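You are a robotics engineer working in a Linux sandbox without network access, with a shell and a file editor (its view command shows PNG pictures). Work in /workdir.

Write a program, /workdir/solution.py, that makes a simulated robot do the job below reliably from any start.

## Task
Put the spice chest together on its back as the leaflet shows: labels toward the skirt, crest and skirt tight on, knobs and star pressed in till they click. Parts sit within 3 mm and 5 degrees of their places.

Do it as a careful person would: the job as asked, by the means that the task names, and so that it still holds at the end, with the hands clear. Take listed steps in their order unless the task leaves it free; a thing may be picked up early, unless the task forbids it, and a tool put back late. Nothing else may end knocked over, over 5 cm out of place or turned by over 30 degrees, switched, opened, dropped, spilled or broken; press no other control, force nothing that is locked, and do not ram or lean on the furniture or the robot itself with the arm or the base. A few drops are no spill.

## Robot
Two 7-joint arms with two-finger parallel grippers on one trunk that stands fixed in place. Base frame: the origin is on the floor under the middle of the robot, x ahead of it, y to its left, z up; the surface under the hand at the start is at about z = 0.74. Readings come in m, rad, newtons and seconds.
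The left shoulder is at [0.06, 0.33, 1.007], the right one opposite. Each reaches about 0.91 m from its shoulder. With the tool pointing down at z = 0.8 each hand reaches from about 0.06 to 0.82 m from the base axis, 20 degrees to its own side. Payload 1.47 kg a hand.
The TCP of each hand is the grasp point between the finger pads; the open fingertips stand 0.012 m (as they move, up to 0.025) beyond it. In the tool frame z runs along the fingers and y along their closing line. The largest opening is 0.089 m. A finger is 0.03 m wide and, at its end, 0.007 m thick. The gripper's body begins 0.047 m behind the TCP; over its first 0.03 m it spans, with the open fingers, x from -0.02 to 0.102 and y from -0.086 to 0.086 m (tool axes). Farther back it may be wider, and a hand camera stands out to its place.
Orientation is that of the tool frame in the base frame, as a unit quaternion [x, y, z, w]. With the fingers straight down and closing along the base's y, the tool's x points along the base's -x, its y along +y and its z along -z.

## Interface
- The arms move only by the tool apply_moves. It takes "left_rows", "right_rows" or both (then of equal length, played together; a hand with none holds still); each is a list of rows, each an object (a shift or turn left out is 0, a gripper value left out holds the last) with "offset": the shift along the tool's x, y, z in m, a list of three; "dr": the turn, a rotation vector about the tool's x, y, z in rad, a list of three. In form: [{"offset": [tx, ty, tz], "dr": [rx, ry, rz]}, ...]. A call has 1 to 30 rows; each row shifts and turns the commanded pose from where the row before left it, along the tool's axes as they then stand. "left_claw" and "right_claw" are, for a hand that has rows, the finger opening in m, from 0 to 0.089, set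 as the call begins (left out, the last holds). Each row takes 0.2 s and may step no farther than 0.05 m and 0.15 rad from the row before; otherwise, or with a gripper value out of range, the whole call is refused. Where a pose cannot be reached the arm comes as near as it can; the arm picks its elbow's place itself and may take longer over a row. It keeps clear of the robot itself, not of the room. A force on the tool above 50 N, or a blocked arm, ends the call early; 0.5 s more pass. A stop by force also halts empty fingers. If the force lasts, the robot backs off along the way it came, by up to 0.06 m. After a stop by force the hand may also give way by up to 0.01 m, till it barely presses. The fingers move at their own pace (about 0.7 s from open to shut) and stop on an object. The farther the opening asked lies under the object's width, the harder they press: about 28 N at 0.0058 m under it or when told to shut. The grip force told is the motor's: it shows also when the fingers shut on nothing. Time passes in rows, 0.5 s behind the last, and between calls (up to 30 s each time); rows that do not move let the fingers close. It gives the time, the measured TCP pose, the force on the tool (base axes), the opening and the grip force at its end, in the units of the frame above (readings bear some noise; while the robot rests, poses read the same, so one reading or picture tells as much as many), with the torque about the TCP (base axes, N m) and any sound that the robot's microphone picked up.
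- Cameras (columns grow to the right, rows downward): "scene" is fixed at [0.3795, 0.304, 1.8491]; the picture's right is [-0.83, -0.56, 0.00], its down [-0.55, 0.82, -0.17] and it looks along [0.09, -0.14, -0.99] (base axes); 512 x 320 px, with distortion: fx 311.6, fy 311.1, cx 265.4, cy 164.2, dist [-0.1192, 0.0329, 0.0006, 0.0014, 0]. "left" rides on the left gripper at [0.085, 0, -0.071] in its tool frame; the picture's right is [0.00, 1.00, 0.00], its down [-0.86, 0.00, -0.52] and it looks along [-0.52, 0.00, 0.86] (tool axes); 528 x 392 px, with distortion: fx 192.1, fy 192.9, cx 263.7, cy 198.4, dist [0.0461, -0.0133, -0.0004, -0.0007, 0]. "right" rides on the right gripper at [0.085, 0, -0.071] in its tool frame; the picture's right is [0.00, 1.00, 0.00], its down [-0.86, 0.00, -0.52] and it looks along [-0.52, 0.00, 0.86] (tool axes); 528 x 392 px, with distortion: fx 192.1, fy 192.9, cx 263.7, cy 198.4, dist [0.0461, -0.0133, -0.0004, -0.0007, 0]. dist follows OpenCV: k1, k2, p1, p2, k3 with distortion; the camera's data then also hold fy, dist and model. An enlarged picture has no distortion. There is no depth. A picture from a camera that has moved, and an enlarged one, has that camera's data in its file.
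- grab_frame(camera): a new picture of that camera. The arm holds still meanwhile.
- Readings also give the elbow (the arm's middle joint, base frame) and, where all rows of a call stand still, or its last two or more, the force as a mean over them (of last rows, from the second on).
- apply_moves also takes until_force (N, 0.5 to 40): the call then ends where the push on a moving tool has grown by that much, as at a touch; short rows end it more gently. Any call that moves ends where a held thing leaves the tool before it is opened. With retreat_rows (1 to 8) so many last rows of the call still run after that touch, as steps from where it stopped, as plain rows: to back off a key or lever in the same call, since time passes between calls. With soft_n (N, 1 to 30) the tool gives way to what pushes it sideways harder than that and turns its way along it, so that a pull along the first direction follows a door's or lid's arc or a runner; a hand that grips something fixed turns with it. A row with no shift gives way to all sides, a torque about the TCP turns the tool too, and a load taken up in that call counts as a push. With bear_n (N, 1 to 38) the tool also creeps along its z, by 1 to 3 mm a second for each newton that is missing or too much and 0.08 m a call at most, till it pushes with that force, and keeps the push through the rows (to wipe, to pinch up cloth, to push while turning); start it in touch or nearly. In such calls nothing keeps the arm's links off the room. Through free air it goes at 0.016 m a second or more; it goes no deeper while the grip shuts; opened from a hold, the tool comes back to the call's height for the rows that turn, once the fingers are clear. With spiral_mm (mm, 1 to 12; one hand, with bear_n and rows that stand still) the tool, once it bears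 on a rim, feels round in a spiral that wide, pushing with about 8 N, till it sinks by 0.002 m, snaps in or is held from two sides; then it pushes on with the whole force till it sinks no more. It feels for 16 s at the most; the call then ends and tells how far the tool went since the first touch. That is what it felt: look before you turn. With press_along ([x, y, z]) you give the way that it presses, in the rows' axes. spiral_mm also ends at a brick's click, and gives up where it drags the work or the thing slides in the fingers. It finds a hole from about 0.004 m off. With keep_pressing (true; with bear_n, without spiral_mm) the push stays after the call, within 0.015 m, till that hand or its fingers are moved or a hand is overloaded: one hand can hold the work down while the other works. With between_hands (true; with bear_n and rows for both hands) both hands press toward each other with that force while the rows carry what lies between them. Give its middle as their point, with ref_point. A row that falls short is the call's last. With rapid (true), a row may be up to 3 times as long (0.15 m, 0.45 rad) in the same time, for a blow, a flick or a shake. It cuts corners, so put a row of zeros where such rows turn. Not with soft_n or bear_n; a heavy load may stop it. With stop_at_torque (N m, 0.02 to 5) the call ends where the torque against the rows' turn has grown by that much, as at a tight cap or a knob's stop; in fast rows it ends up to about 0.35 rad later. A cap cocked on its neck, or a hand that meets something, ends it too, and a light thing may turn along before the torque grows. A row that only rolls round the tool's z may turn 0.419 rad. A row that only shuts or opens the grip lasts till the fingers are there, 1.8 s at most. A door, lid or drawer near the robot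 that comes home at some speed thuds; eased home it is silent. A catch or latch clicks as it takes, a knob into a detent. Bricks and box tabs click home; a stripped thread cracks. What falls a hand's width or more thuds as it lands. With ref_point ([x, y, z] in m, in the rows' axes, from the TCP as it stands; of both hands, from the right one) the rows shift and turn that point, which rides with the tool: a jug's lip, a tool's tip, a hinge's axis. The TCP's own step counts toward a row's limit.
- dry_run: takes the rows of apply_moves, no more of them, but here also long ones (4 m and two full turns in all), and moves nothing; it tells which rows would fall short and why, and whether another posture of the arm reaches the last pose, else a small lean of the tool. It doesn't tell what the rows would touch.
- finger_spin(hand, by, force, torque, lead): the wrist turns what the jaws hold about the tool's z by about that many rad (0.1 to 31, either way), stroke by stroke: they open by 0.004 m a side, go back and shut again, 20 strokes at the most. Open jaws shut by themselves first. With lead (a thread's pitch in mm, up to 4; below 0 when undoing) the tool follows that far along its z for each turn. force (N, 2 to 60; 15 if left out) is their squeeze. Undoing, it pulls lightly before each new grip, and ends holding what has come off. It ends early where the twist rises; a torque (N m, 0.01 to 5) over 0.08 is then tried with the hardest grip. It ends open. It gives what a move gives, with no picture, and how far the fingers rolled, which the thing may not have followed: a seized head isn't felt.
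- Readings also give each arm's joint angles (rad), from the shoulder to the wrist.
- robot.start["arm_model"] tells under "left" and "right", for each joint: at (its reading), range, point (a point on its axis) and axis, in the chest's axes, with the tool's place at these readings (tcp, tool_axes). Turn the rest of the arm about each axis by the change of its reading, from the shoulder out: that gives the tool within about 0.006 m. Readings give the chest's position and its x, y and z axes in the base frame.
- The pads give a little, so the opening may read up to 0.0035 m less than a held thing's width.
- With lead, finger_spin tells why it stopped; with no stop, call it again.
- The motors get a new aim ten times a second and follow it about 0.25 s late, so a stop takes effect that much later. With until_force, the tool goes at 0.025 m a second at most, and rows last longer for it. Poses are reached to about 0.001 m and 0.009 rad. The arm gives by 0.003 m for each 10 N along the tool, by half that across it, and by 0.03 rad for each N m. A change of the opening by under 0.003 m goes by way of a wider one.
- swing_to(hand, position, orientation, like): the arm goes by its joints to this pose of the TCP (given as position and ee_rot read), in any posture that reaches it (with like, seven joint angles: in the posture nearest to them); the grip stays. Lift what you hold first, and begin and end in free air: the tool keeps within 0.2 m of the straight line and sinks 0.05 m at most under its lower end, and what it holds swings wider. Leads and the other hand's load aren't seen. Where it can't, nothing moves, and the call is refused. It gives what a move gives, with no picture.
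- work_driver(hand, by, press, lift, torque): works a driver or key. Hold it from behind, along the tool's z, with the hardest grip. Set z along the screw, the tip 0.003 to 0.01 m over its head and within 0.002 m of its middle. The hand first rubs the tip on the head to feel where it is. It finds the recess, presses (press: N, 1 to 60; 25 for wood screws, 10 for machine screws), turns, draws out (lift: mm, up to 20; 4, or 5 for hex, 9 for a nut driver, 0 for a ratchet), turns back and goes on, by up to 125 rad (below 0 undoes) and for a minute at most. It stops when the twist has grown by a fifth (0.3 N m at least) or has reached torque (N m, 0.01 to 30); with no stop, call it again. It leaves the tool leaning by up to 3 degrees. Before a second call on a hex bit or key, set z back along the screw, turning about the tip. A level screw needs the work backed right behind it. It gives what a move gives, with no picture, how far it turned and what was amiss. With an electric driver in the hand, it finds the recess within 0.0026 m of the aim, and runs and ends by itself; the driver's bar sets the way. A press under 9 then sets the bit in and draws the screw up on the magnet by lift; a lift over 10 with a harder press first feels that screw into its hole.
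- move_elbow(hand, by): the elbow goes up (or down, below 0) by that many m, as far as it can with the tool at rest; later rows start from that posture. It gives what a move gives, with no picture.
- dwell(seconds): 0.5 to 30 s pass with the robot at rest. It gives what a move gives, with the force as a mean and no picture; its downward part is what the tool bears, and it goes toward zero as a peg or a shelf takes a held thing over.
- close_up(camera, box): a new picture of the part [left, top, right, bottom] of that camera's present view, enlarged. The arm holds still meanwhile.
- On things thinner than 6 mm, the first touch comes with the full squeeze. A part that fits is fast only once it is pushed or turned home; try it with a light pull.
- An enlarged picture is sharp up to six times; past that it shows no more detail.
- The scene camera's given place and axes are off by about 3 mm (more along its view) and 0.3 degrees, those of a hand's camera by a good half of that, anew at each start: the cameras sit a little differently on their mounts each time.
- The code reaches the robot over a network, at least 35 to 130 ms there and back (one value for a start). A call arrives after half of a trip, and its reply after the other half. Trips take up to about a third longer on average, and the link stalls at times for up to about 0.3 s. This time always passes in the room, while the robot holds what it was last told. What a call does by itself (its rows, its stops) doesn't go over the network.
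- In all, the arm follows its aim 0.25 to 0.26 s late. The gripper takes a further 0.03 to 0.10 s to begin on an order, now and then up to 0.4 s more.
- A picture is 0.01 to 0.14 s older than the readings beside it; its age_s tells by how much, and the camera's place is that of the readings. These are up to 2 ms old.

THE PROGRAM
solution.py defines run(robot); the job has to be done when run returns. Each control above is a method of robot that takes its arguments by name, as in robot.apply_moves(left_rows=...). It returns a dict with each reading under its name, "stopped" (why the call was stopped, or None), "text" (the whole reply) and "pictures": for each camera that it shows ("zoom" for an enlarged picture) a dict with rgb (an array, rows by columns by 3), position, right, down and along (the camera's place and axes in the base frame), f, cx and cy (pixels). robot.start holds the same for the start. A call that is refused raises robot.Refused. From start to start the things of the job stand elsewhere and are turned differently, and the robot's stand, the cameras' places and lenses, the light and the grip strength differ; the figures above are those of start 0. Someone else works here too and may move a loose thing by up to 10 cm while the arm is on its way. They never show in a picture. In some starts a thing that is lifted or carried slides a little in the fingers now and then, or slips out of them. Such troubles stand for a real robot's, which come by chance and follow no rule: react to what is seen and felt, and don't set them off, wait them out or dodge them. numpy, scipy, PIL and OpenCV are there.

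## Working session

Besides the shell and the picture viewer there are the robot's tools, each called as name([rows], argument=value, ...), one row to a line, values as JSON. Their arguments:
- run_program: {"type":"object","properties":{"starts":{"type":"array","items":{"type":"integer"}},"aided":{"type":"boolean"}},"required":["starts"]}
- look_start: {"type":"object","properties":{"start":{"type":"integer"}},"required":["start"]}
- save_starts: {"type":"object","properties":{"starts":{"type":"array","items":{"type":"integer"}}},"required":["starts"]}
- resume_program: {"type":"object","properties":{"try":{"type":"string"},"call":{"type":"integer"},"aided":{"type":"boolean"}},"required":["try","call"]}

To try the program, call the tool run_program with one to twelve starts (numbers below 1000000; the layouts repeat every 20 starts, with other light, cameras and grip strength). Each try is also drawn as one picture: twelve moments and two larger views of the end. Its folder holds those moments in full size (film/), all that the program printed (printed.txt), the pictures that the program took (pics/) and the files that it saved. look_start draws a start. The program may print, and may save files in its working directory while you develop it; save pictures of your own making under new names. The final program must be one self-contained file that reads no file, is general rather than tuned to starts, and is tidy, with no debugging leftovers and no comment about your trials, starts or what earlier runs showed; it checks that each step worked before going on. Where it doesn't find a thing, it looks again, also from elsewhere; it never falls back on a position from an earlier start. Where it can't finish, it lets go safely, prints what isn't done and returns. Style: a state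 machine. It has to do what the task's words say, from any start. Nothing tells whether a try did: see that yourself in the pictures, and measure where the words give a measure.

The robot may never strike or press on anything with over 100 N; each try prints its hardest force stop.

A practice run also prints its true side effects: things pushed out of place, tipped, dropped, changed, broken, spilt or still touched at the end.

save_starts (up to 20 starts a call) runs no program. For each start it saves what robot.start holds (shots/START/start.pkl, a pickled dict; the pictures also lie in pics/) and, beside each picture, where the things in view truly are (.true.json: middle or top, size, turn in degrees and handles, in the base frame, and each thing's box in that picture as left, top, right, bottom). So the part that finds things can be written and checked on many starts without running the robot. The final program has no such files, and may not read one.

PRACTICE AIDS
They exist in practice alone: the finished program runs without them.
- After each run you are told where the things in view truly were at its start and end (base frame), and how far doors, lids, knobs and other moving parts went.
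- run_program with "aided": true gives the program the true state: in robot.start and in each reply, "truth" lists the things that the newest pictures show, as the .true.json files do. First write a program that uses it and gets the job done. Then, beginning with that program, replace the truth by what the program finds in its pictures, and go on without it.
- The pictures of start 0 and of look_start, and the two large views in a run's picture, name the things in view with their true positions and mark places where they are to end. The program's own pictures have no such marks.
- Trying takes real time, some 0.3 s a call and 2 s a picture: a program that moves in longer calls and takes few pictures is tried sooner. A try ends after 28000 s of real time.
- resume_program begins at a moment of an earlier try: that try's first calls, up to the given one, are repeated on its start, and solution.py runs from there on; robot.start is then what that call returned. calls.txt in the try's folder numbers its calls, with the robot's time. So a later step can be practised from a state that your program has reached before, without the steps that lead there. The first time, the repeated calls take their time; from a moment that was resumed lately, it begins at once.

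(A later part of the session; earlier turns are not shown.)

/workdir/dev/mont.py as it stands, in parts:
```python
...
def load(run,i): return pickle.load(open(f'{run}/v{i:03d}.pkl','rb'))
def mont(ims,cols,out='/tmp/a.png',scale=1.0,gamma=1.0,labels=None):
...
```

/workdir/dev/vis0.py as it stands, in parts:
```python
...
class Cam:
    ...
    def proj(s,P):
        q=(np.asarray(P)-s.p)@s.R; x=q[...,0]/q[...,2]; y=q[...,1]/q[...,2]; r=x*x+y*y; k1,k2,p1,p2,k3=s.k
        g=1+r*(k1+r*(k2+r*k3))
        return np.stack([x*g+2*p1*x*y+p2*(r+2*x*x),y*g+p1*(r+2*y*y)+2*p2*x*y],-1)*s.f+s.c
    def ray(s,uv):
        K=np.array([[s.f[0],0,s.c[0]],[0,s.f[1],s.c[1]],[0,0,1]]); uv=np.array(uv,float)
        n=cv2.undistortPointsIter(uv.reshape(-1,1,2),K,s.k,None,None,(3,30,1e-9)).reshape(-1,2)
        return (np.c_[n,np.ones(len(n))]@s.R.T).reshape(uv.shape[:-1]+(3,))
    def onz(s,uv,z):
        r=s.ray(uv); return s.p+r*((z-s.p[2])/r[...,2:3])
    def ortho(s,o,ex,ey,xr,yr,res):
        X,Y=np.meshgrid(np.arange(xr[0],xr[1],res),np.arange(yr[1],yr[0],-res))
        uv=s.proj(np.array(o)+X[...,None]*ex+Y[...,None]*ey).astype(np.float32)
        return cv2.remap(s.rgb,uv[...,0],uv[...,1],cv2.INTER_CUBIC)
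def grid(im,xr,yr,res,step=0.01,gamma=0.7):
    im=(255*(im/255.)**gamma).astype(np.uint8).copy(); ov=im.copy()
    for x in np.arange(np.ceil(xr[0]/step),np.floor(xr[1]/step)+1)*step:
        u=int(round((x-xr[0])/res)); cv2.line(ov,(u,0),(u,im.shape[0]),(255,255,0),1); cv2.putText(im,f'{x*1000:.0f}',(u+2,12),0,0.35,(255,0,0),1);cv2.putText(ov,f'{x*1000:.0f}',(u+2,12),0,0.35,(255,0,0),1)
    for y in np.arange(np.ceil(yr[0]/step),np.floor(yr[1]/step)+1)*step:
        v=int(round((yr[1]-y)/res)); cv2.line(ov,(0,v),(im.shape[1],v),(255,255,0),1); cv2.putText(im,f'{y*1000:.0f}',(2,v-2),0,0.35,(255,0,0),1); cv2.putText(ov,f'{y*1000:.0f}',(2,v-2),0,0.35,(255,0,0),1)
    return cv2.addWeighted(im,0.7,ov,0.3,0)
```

```bash
cd /workdir; ls; ls dev runs src
```

```text
dev
pics
runs
shots
solution.py
src
start0
dev:
base.py
cal0.py
col.py
e1.py
e2.py
m1.py
m2.py
mont.py
shots.py
vis0.py

runs:
002_start4
003_start4
004_start4
005_start0
005_start11
005_start15
005_start2

src:
```

```bash
cd /workdir; cat dev/base.py; cat dev/mont.py dev/vis0.py dev/shots.py dev/cal0.py
```

```text
import numpy as np, pickle, os, time, cv2
from scipy.spatial.transform import Rotation as Rot
def Rz(a): return Rot.from_rotvec([0,0,a]).as_matrix()
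def down(yaw, tilt=0.0):
    """tool x toward azimuth yaw; tilt>0 leans the fingers toward tool x (camera on top)"""
    x=np.array([np.cos(yaw),np.sin(yaw),0]); z=np.array([0,0,-1.0]); y=np.cross(z,x)
    return np.c_[x,y,z]@Rot.from_rotvec([0,tilt,0]).as_matrix()
def wrap(a): return (a+np.pi)%(2*np.pi)-np.pi
def split(R):
    z=R[:,2]; ax=np.cross([0,0,-1.],z); n=np.linalg.norm(ax); sw=ax/n*np.arctan2(n,-z[2]) if n>1e-9 else np.zeros(3)
    x=Rot.from_rotvec(-sw).apply(R[:,0]); return sw,np.arctan2(x[1],x[0])
class Bot:
    def __init__(s,robot):
        s.r=robot; s.last=dict(robot.start); s.n=0; s.log=[]
    def take(s,r):
        s.last.update({k:v for k,v in r.items() if k not in('pictures',)}); 
        extra=[l for l in r['text'].split('\n') if not l.startswith(('time','left_','right_','chest','left joints','right joints'))]
        if r['stopped'] or extra: print('  reply',r['stopped'],extra)
        return r
    def pose(s,h): return np.array(s.last[h+'_position']),Rot.from_quat(s.last[h+'_ee_rot']).as_matrix()
    def rows(s,h,p,R=None,step=0.04,n=None):
        p0,R0=s.pose(h); R=R0 if R is None else R; p=np.array(p,float)
        s0,y0=split(R0); s1,y1=split(R)
        sh=np.array([0.06,0.33 if h=='left' else -0.33]); az=lambda q: np.arctan2(*(q[:2]-sh)[::-1])
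        dy=wrap(y1-y0)
        j=s.last[h+'_joint angles'][6]*(1 if h=='left' else -1)
        if abs(dy)>0.05 or np.linalg.norm(p-p0)>0.05:
            f0=j+wrap(y0-az(p0)-j); f1=f0+dy-(az(p)-az(p0))
            if abs(f1)>np.pi+0.15: dy-=np.sign(f1)*2*np.pi
        n=n or max(1,int(np.ceil(max(np.linalg.norm(p-p0)/step,(abs(dy)+np.linalg.norm(s1-s0))/0.14))))
        out=[];Rc=R0
        for i in range(1,n+1):
            Rn=Rot.from_rotvec(s0+(s1-s0)*i/n).as_matrix()@down(y0+dy*i/n)
            out.append({'offset':(Rc.T@(p-p0)/n).tolist(),'dr':Rot.from_matrix(Rc.T@Rn).as_rotvec().tolist()}); Rc=Rn
        return out
    def go(s,h,p,R=None,claw=None,step=0.04,n=None,still=0,**kw):
        rows=s.rows(h,p,R,step,n)+[{'offset':[0,0,0]}]*still
        for i in range(0,len(rows),30):
            a={h+'_rows':rows[i:i+30]}
            if claw is not None: a[h+'_claw']=claw
            r=s.take(s.r.apply_moves(**a,**kw))
            if r['stopped']: break
        return r
    def claw(s,h,w,n=4): return s.take(s.r.apply_moves(**{h+'_rows':[{'offset':[0,0,0]}]*n,h+'_claw':w}))
    def show(s,h,tag=''):
        l=s.last; print(tag,'t',l['time'],h,l[h+'_position'],l[h+'_ee_rot'],'F',l[h+'_ft_force'],'T',l[h+'_torque'],'w',l[h+'_grip_width'],'g',l[h+'_gripper_force'],'q',l[h+'_joint angles'])
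    def snap(s,cam,box=None,tag=''):
        r=s.r.grab_frame(camera=cam) if box is None else s.r.close_up(camera=cam,box=[int(round(b)) for b in box])
        d=dict(list(r['pictures'].values())[0]); d['cam']=cam; d['tag']=tag; d['truth']=r.get('truth')
        d['state']={k:v for k,v in s.last.items() if k.startswith(('left_','right_','time'))}
        s.n+=1; pickle.dump(d,open(f'v{s.n:03d}.pkl','wb')); return d
    def zoom(s,h,P,half,tag=''):
        p,R=s.pose(h); c=R.T@(np.array(P)-p)-[0.085,0,-0.071]
        z=c@[-.5177,0,.8556]; u=263.7+192*c[1]/z; v=198.4+192*(c@[-.8556,0,-.5177])/z
        w=max(44,192*half/z); hh=w*392/528
        return s.snap(h,[max(0,u-w),max(0,v-hh),min(528,u+w),min(392,v+hh)],tag)
    def look(s,h,P,yaw,dist,tilt=0.0,ang=0.0):
        """put the camera so that P is seen dist away, ang off the tool z toward the fingers"""
        R=down(yaw,tilt); d=np.array([-np.sin(ang),0,np.cos(ang)])
        s.go(h,np.array(P)-R@(np.array([0.085,0,-0.071])+dist*d),R,still=1)
import sys,pickle,cv2,numpy as np
def load(run,i): return pickle.load(open(f'{run}/v{i:03d}.pkl','rb'))
def mont(ims,cols,out='/tmp/a.png',scale=1.0,gamma=1.0,labels=None):
    H=max(i.shape[0] for i in ims);W=max(i.shape[1] for i in ims);o=[]
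    for k,im in enumerate(ims):
        c=np.zeros((H,W,3),np.uint8);c[:im.shape[0],:im.shape[1]]=(255*(im/255.)**gamma).astype(np.uint8)
        c=cv2.resize(c,None,fx=scale,fy=scale,interpolation=cv2.INTER_CUBIC if scale>1 else cv2.INTER_AREA)
        if labels: cv2.putText(c,str(labels[k]),(4,16),0,0.5,(255,255,0),1)
        o.append(c)
    while len(o)%cols:o.append(o[0]*0)
    cv2.imwrite(out,np.vstack([np.hstack(o[i:i+cols]) for i in range(0,len(o),cols)])[:,:,::-1])
if __name__=='__main__':
    run=sys.argv[1];ids=[int(a) for a in sys.argv[2].split(',')]
    mont([load(run,i)['rgb'] for i in ids],int(sys.argv[3]),sys.argv[6] if len(sys.argv)>6 else '/tmp/a.png',float(sys.argv[4]),float(sys.argv[5]),ids)
import numpy as np,cv2,pickle
from scipy.spatial.transform import Rotation as Rot
from mont import load,mont
def Rz(a): return Rot.from_rotvec([0,0,a]).as_matrix()
class Cam:
    def __init__(s,d,corr=None):
        s.rgb=d['rgb']; s.p=np.array(d['position'],float); R=np.c_[d['right'],d['down'],d['along']]
        u,_,v=np.linalg.svd(R); s.R=u@v
        if corr is not None: s.p=s.p+s.R@corr[:3]; s.R=s.R@Rot.from_rotvec(corr[3:]).as_matrix()
        s.f=np.array([d['f'],d.get('fy',d['f'])]); s.c=np.array([d['cx'],d['cy']]); s.k=np.array(d['dist']) if 'dist' in d else np.zeros(5)
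    def proj(s,P):
        q=(np.asarray(P)-s.p)@s.R; x=q[...,0]/q[...,2]; y=q[...,1]/q[...,2]; r=x*x+y*y; k1,k2,p1,p2,k3=s.k
        g=1+r*(k1+r*(k2+r*k3))
        return np.stack([x*g+2*p1*x*y+p2*(r+2*x*x),y*g+p1*(r+2*y*y)+2*p2*x*y],-1)*s.f+s.c
    def ray(s,uv):
        K=np.array([[s.f[0],0,s.c[0]],[0,s.f[1],s.c[1]],[0,0,1]]); uv=np.array(uv,float)
        n=cv2.undistortPointsIter(uv.reshape(-1,1,2),K,s.k,None,None,(3,30,1e-9)).reshape(-1,2)
        return (np.c_[n,np.ones(len(n))]@s.R.T).reshape(uv.shape[:-1]+(3,))
    def onz(s,uv,z):
        r=s.ray(uv); return s.p+r*((z-s.p[2])/r[...,2:3])
    def ortho(s,o,ex,ey,xr,yr,res):
        X,Y=np.meshgrid(np.arange(xr[0],xr[1],res),np.arange(yr[1],yr[0],-res))
        uv=s.proj(np.array(o)+X[...,None]*ex+Y[...,None]*ey).astype(np.float32)
        return cv2.remap(s.rgb,uv[...,0],uv[...,1],cv2.INTER_CUBIC)
def grid(im,xr,yr,res,step=0.01,gamma=0.7):
    im=(255*(im/255.)**gamma).astype(np.uint8).copy(); ov=im.copy()
    for x in np.arange(np.ceil(xr[0]/step),np.floor(xr[1]/step)+1)*step:
        u=int(round((x-xr[0])/res)); cv2.line(ov,(u,0),(u,im.shape[0]),(255,255,0),1); cv2.putText(im,f'{x*1000:.0f}',(u+2,12),0,0.35,(255,0,0),1);cv2.putText(ov,f'{x*1000:.0f}',(u+2,12),0,0.35,(255,0,0),1)
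    for y in np.arange(np.ceil(yr[0]/step),np.floor(yr[1]/step)+1)*step:
        v=int(round((yr[1]-y)/res)); cv2.line(ov,(0,v),(im.shape[1],v),(255,255,0),1); cv2.putText(im,f'{y*1000:.0f}',(2,v-2),0,0.35,(255,0,0),1); cv2.putText(ov,f'{y*1000:.0f}',(2,v-2),0,0.35,(255,0,0),1)
    return cv2.addWeighted(im,0.7,ov,0.3,0)
from vis0 import *
import json
def start(s):
    d=pickle.load(open(f'/workdir/shots/{s}/start.pkl','rb')); d.update(d.get('pictures',{})); return d
def truth(s):
    th={}
    for c in ['scene','left','right']:
        for t in json.load(open(f'/workdir/shots/{s}/pics/000_{c}.true.json'))['things']: th[(t['name'],tuple(t['centre']))]=t
    return list(th.values())
def div(s):
    c=[t for t in truth(s) if t['name'].startswith('long')][0]['centre']; return np.array([c[0],c[1],0])
def tri(rays):
    A=sum(np.eye(3)-np.outer(d,d)/(d@d) for p,d in rays); b=sum((np.eye(3)-np.outer(d,d)/(d@d))@p for p,d in rays); return np.linalg.solve(A,b)
from vis0 import *
from scipy.optimize import least_squares
run='../runs/004_start4'
ids=list(range(1,20))
D=[load(run,i) for i in ids]
# match on table-plane and case-top orthophotos with SIFT, then bundle adjust
sift=cv2.SIFT_create(contrastThreshold=0.01)
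obs=[]
F=[]
res=0.0004; xr=(0.35,0.9); yr=(-0.15,0.6)
for d in D:
    c=Cam(d); im=c.ortho([0,0,.74],np.array([1,0,0]),np.array([0,1,0]),xr,yr,res)
    g=cv2.cvtColor(im,cv2.COLOR_RGB2GRAY); m=cv2.erode((g>0).astype(np.uint8),np.ones((25,25)))
    k,de=sift.detectAndCompute(g,m); P=np.array([[xr[0]+p.pt[0]*res,yr[1]-p.pt[1]*res,.74] for p in k])
    F.append((P,c.proj(P),de,np.array([p.size for p in k])))
M=[]
zo=[i for i,d in enumerate(D) if 'dist' not in d]
for a in zo:
  for b in zo:
    if b<=a: continue
    ms=cv2.BFMatcher().knnMatch(F[a][2],F[b][2],k=2)
    for m,n in ms:
        if m.distance<0.7*n.distance and np.linalg.norm(F[a][0][m.queryIdx]-F[b][0][m.trainIdx])<0.008 and F[a][3][m.queryIdx]<20: M.append((a,b,*F[a][1][m.queryIdx],*F[b][1][m.trainIdx]))
M=np.array(M);print(len(M))
def f(x):
    C=[Cam(d,x[:6]) for d in D]; out=np.zeros((len(M),2))
    for i in zo:
        s=M[:,0]==i
        if s.any(): out[s]+=C[i].onz(M[s,2:4],.74)[:,:2]
        s=M[:,1]==i
        if s.any(): out[s]-=C[i].onz(M[s,4:6],.74)[:,:2]
    return out.ravel()*1000
r=least_squares(f,np.zeros(6),loss='cauchy',f_scale=0.3,x_scale=1e-3); print(r.x*1000,np.median(abs(r.fun)),np.median(abs(f(np.zeros(6)))))
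print(np.sqrt(np.diag(np.linalg.inv(r.jac.T@r.jac)))*300)
np.save('/tmp/corr4L.npy',r.x)
e=r.fun.reshape(-1,2)
for a in zo:
  for b in zo:
    s=(M[:,0]==a)&(M[:,1]==b)
    if s.sum()>5: print(ids[a],ids[b],s.sum(),np.median(e[s],0).round(2))
def mk(d,x,mode):
    c=Cam(d,x[:6])
    if mode>=1: c.c=c.c+x[7:9]*1000
    if mode>=2: c.f=c.f*(1+x[9])
    return c
for mode in (0,1,2):
    def f(x):
        C=[mk(d,x,mode) for d in D]; out=np.zeros((len(M),2))
        for i in zo:
            s=M[:,0]==i
            if s.any(): out[s]+=C[i].onz(M[s,2:4],.74+x[6])[:,:2]
            s=M[:,1]==i
            if s.any(): out[s]-=C[i].onz(M[s,4:6],.74+x[6])[:,:2]
        return np.r_[out.ravel()*1000,x*1]
    r=least_squares(f,np.zeros(10),loss='cauchy',f_scale=0.3,x_scale=1e-3); print(mode,(r.x*1000).round(2),np.median(abs(r.fun)),r.cost)
for d in D[:8]: print(d['f'],d['cx'],d['cy'],d['position'],d['state']['left_position'],d['along'],d['state']['left_ee_rot'])
```

View /workdir/start0/pics/000_scene.png

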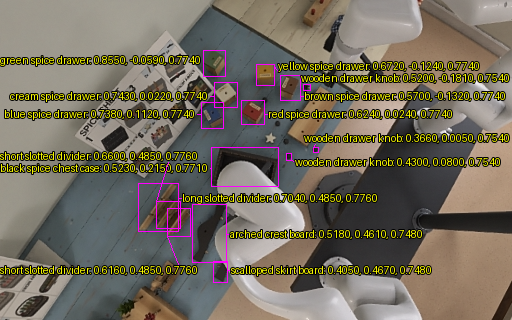

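```bash
cd /workdir/dev; python mont.py ../runs/005_start0 31,32,33,34,35,36,37,38,39,40,41,42 4 0.8 0.7 /tmp/a.png; python mont.py ../runs/004_start4 1,2,3,4,11,12,14,16,18,20,22,23 4 0.8 0.7 /tmp/b.png; cat e2.py
```

```text
def campose(c,yaw):
    R=down(np.radians(yaw)); return np.array(c)-R@[0.085,0,-0.0703],R
def both(b,L,Rr):
    n=max(len(b.rows('left',*L)),len(b.rows('right',*Rr))); n=int(np.ceil(n/2))
    z=[{'offset':[0,0,0]}]*2
    b.take(b.r.apply_moves(left_rows=b.rows('left',*L,n=n)+z,right_rows=b.rows('right',*Rr,n=n)+z,rapid=True))
def run(robot):
    b=Bot(robot); D=np.radians
    for k in ('left','right'): b.take(robot.move_elbow(hand=k,by=0.2))
    S=[(((.35,.50,1.06),180),((.35,-.12,1.06),180)),
       (((.55,.36,1.06),-150),((.56,-.16,1.06),180)),
       (((.52,.20,1.04),-90),((.56,-.34,1.04),-90)),
       (((.62,.44,0.98),0),((.68,-.14,1.0),0)),
       (((.50,.42,1.04),90),((.52,.04,1.04),90))]
    S[1]=(((.55,.36,1.06),-150),((.56,-.16,1.06),-170))
    S[0]=(((.35,.50,1.06),-160),((.35,-.12,1.06),180))
    S=[S[0],S[1],(S[2][0],((.55,.0,1.04),90)),S[3],(S[4][0],S[2][1])]
    S[2]=(((.52,.26,1.04),-90),((.55,-.04,1.04),90)); S[1]=(S[1][0],((.56,-.16,1.06),165))
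    for L,R in S:
        both(b,campose(*L),campose(*R))
        for h in ('left','right'):
            b.show(h)
            for box in ([20,0,284,196],[244,0,508,196],[152,130,376,296]): b.snap(h,box,'survey')
    y=robot.start['truth']; T={t['name']:t for t in y}
    dv=np.array(T['long slotted divider']['centre']) if 'long slotted divider' in T else None
    b.go('left',[0.45,0.45,1.0])
    h='right'
    P=[np.array(t['centre']) for t in y if 'knob' in t['name'] and t['tilt']]
    if abs(dv[1]-.585)<.01 and not P: P=[np.array([.551,.05,.755])]
    if abs(T['black spice chest case']['yaw']-22)<1: P+=[np.array([.523,.067,.755]),np.array([.43,.08,.754])]
    for p in P:
        for yaw,ang,tilt in ((-60,0.0,0),(-60,0.7,-0.2),(30,0.7,-0.2),(120,0.7,-0.2)):
            b.look(h,p,D(yaw),0.2 if ang else 0.17,ang=ang,tilt=tilt); b.zoom(h,p,0.035,'small')
```

View /tmp/a.png

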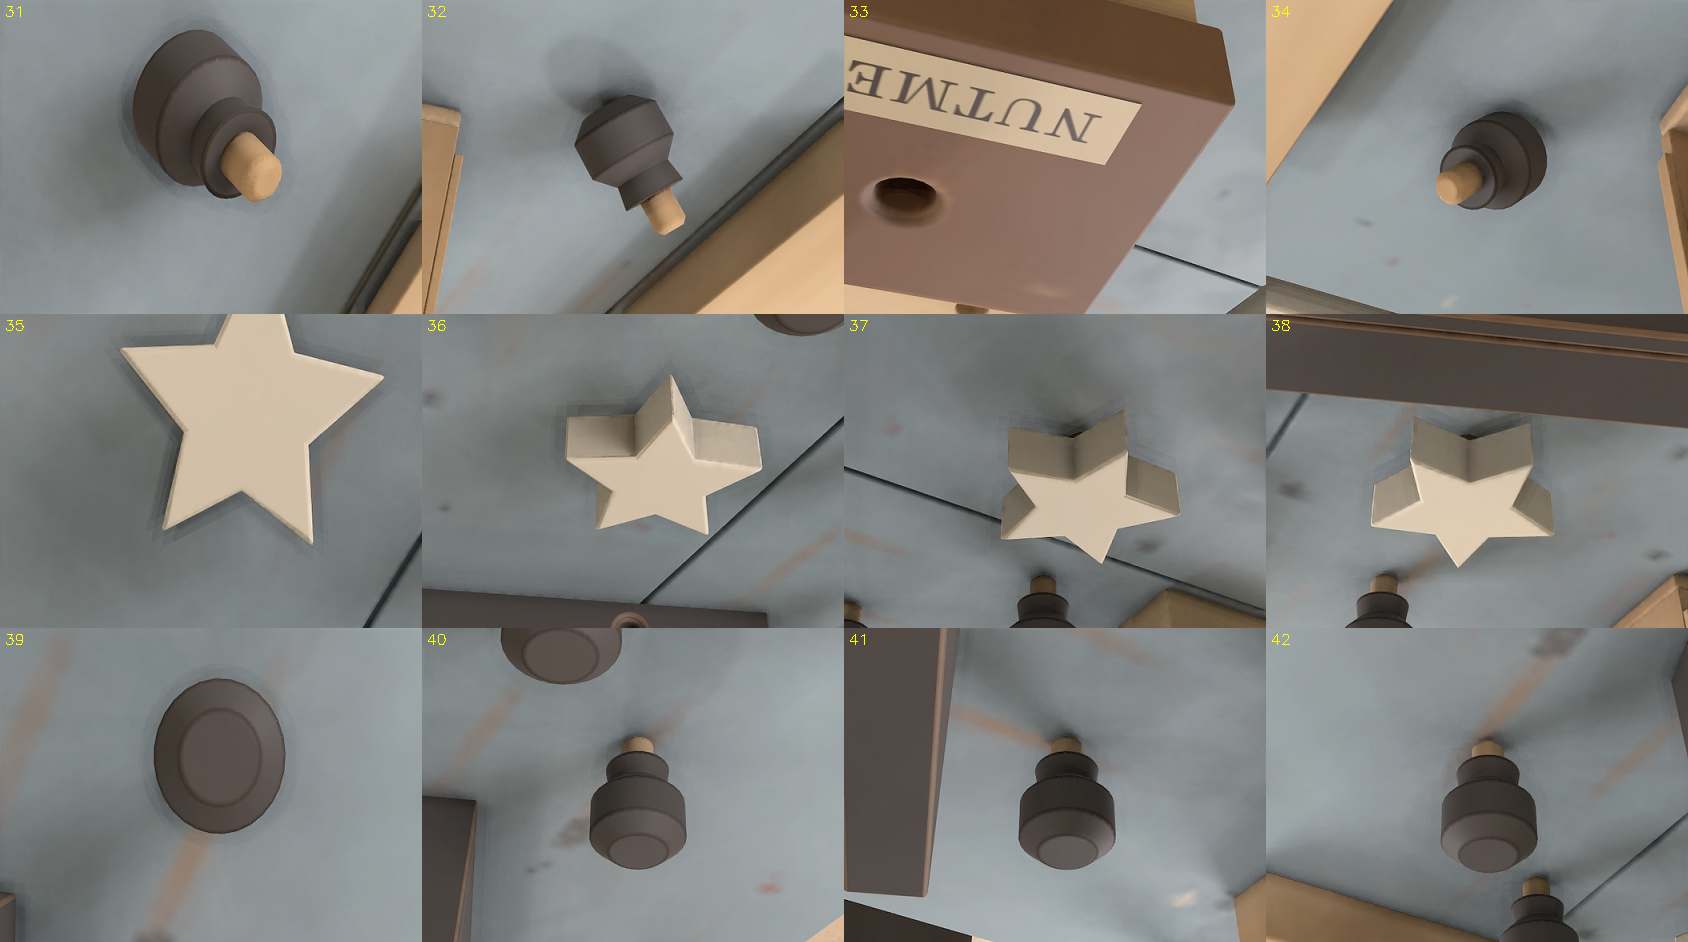

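View /tmp/b.png

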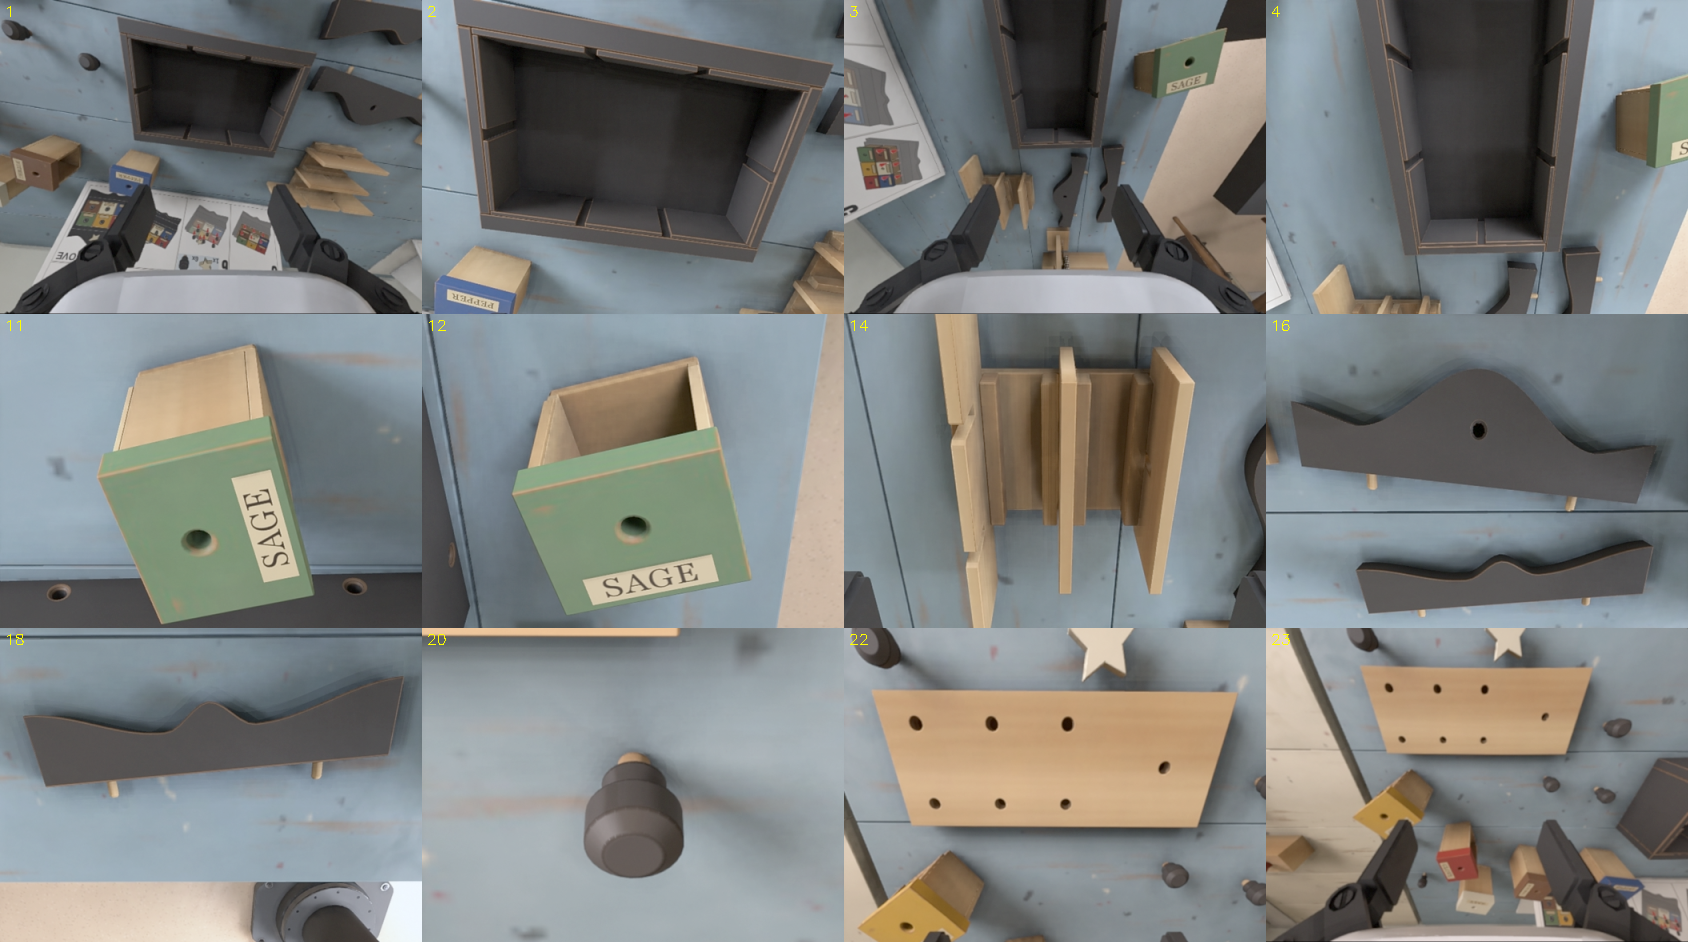

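```bash
cd /workdir/dev; cat > cal1.py <<'EOF'
from vis0 import *
from scipy.optimize import least_squares
import sys,glob
def calib(run,hand,ids=None):
    n=len(glob.glob(run+'/v*.pkl'))
    D=[load(run,i) for i in (ids or range(1,n+1))]; D=[d for d in D if d['cam']==hand]
    sift=cv2.SIFT_create(contrastThreshold=0.01)
    F=[];res=0.0005; xr=(0.25,0.9); yr=(-0.45,0.65)
    for d in D:
        c=Cam(d); im=c.ortho([0,0,.74],np.array([1,0,0]),np.array([0,1,0]),xr,yr,res)
        g=cv2.cvtColor(im,cv2.COLOR_RGB2GRAY); f=np.log(cv2.blur(im,(15,15))+6.); tb=(f[...,0]-f[...,1]<0.0)&(f[...,2]-f[...,1]>-0.05)
        m=cv2.erode(((g>0)&tb).astype(np.uint8),np.ones((9,9)))
        k,de=sift.detectAndCompute(g,m); P=np.array([[xr[0]+p.pt[0]*res,yr[1]-p.pt[1]*res,.74] for p in k]).reshape(-1,3)
        F.append((P,c.proj(P),de,np.array([p.size for p in k])))
    M=[]
    for a in range(len(D)):
      for b in range(a+1,len(D)):
        if len(F[a][0])<3 or len(F[b][0])<3 or np.linalg.norm(np.array(D[a]['position'])-D[b]['position'])<0.01: continue
        for m,n in cv2.BFMatcher().knnMatch(F[a][2],F[b][2],k=2):
            if m.distance<0.75*n.distance and np.linalg.norm(F[a][0][m.queryIdx]-F[b][0][m.trainIdx])<0.012 and F[a][3][m.queryIdx]<25: M.append((a,b,*F[a][1][m.queryIdx],*F[b][1][m.trainIdx]))
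    M=np.array(M)
    def f(x):
        out=np.zeros((len(M),2))
        for i,d in enumerate(D):
            C=Cam(d,x[:6])
            s=M[:,0]==i
            if s.any(): out[s]+=C.onz(M[s,2:4],.74)[:,:2]
            s=M[:,1]==i
            if s.any(): out[s]-=C.onz(M[s,4:6],.74)[:,:2]
        return out.ravel()*1000
    r=least_squares(f,np.zeros(6),loss='cauchy',f_scale=0.3,x_scale=1e-3)
    print(run,hand,len(M),(r.x*1000).round(2),np.median(abs(r.fun)).round(2),(np.sqrt(np.diag(np.linalg.inv(r.jac.T@r.jac)))*300).round(2))
    return r.x
if __name__=='__main__':
    for s in (0,15,2,11):
        for h in ('left','right'):
            np.save(f'/tmp/corr{s}{h}.npy',calib(f'../runs/005_start{s}',h))
EOF
time python cal1.py
```

```text
../runs/005_start0 left 858 [-0.94  0.57  3.11  1.55 -3.16  0.88] 0.21 [0.06 0.05 0.04 0.15 0.16 0.11]
../runs/005_start0 right 395 [-1.83 -0.18  3.27 -0.39  2.14 -1.01] 0.22 [0.09 0.07 0.06 0.2  0.25 0.21]
../runs/005_start15 left 601 [-0.48  0.1  -0.51 -1.55  0.76  1.86] 0.2 [0.08 0.07 0.04 0.21 0.23 0.14]
../runs/005_start15 right 618 [-1.01  1.56  2.11 -1.18 -1.29 -2.02] 0.4 [0.09 0.08 0.07 0.19 0.23 0.21]
../runs/005_start2 left 618 [-1.07  0.15  2.17  0.1   1.42 -1.58] 0.22 [0.07 0.09 0.05 0.28 0.2  0.16]
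../runs/005_start2 right 427 [ 0.7   0.41  5.61  3.93 -3.14  3.41] 0.19 [0.09 0.08 0.07 0.2  0.26 0.2 ]
../runs/005_start11 left 430 [ 0.6  -1.89 -1.91 -1.63  2.36 -0.05] 0.27 [0.08 0.08 0.06 0.24 0.24 0.16]
../runs/005_start11 right 479 [-0.07 -0.64  0.58  0.64 -1.34 -0.64] 0.28 [0.09 0.07 0.06 0.17 0.23 0.19]
real	3m7.906s
user	2m18.297s
sys	1m2.385s
```

```bash
cd /workdir/dev; cat > m3.py <<'EOF'
from vis0 import *
run='../runs/005_start0'; corr=np.load('/tmp/corr0right.npy')
def tri(rays):
    A=sum(np.eye(3)-np.outer(d,d)/(d@d) for p,d in rays); b=sum((np.eye(3)-np.outer(d,d)/(d@d))@p for p,d in rays); return np.linalg.solve(A,b)
C={i:Cam(load(run,i),corr) for i in range(31,43)}
s=0.8
def px(i,u,v):
    k=i-31; return np.array([(u-(k%4)*422)/s,(v-(k//4)*314)/s])
P=tri([(C[i].p,C[i].ray(px(i,*uv))) for i,uv in ((39,(220,757)),(40,(638,850)),(41,(1067,851)),(42,(1489,854)))]); print('knob top',P)
ims=[]
ex=np.array([1,0,0]);ey=np.array([0,1,0]);ez=np.array([0,0,1])
for i in (40,41,42):
    d=P-C[i].p; d[2]=0; d/=np.linalg.norm(d); r=np.cross(d,ez)
    ims.append(grid(C[i].ortho([P[0],P[1],.74],r,ez,(-.016,.016),(-.004,.04),0.00008),(-.016,.016),(-.004,.04),0.00008,0.002,0.5))
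    print(np.degrees(np.arcsin(((C[i].p-P)/np.linalg.norm(C[i].p-P))[2])))
ims.append(grid(C[39].ortho(P,ex,ey,(-.016,.016),(-.022,.022),0.00008),(-.016,.016),(-.022,.022),0.00008,0.002,0.5))
mont(ims,4,'/tmp/a.png')
# star
S=tri([(C[i].p,C[i].ray(px(i,*uv))) for i,uv in ((35,(249,410)),(36,(661,477)),(37,(1085,502)),(38,(1464,503)))]); print('star',S)
ims=[grid(C[i].ortho(S,ex,ey,(-.03,.03),(-.03,.03),0.00014),(-.03,.03),(-.03,.03),0.00014,0.005,1.0) for i in (35,36,37,38)]
mont(ims,4,'/tmp/b.png')
EOF
python m3.py; python mont.py ../runs/005_start15 31,32,33,34 4 0.8 0.7 /tmp/c.png; python mont.py ../runs/005_start2 31,32,33,34 4 0.8 0.7 /tmp/d.png;  python mont.py ../runs/005_start11 31,32,33,34 4 0.8 0.7 /tmp/e.png; python -c "
import cv2,numpy as np
cv2.imwrite('/tmp/c.png',np.vstack([cv2.imread('/tmp/%s.png'%k) for k in 'cde']))"
```

```text
knob top [0.42997122 0.08011981 0.76837792]
34.680095386543066
34.46026775846076
34.40272702372659
star [0.52142715 0.06095563 0.75759201]
```

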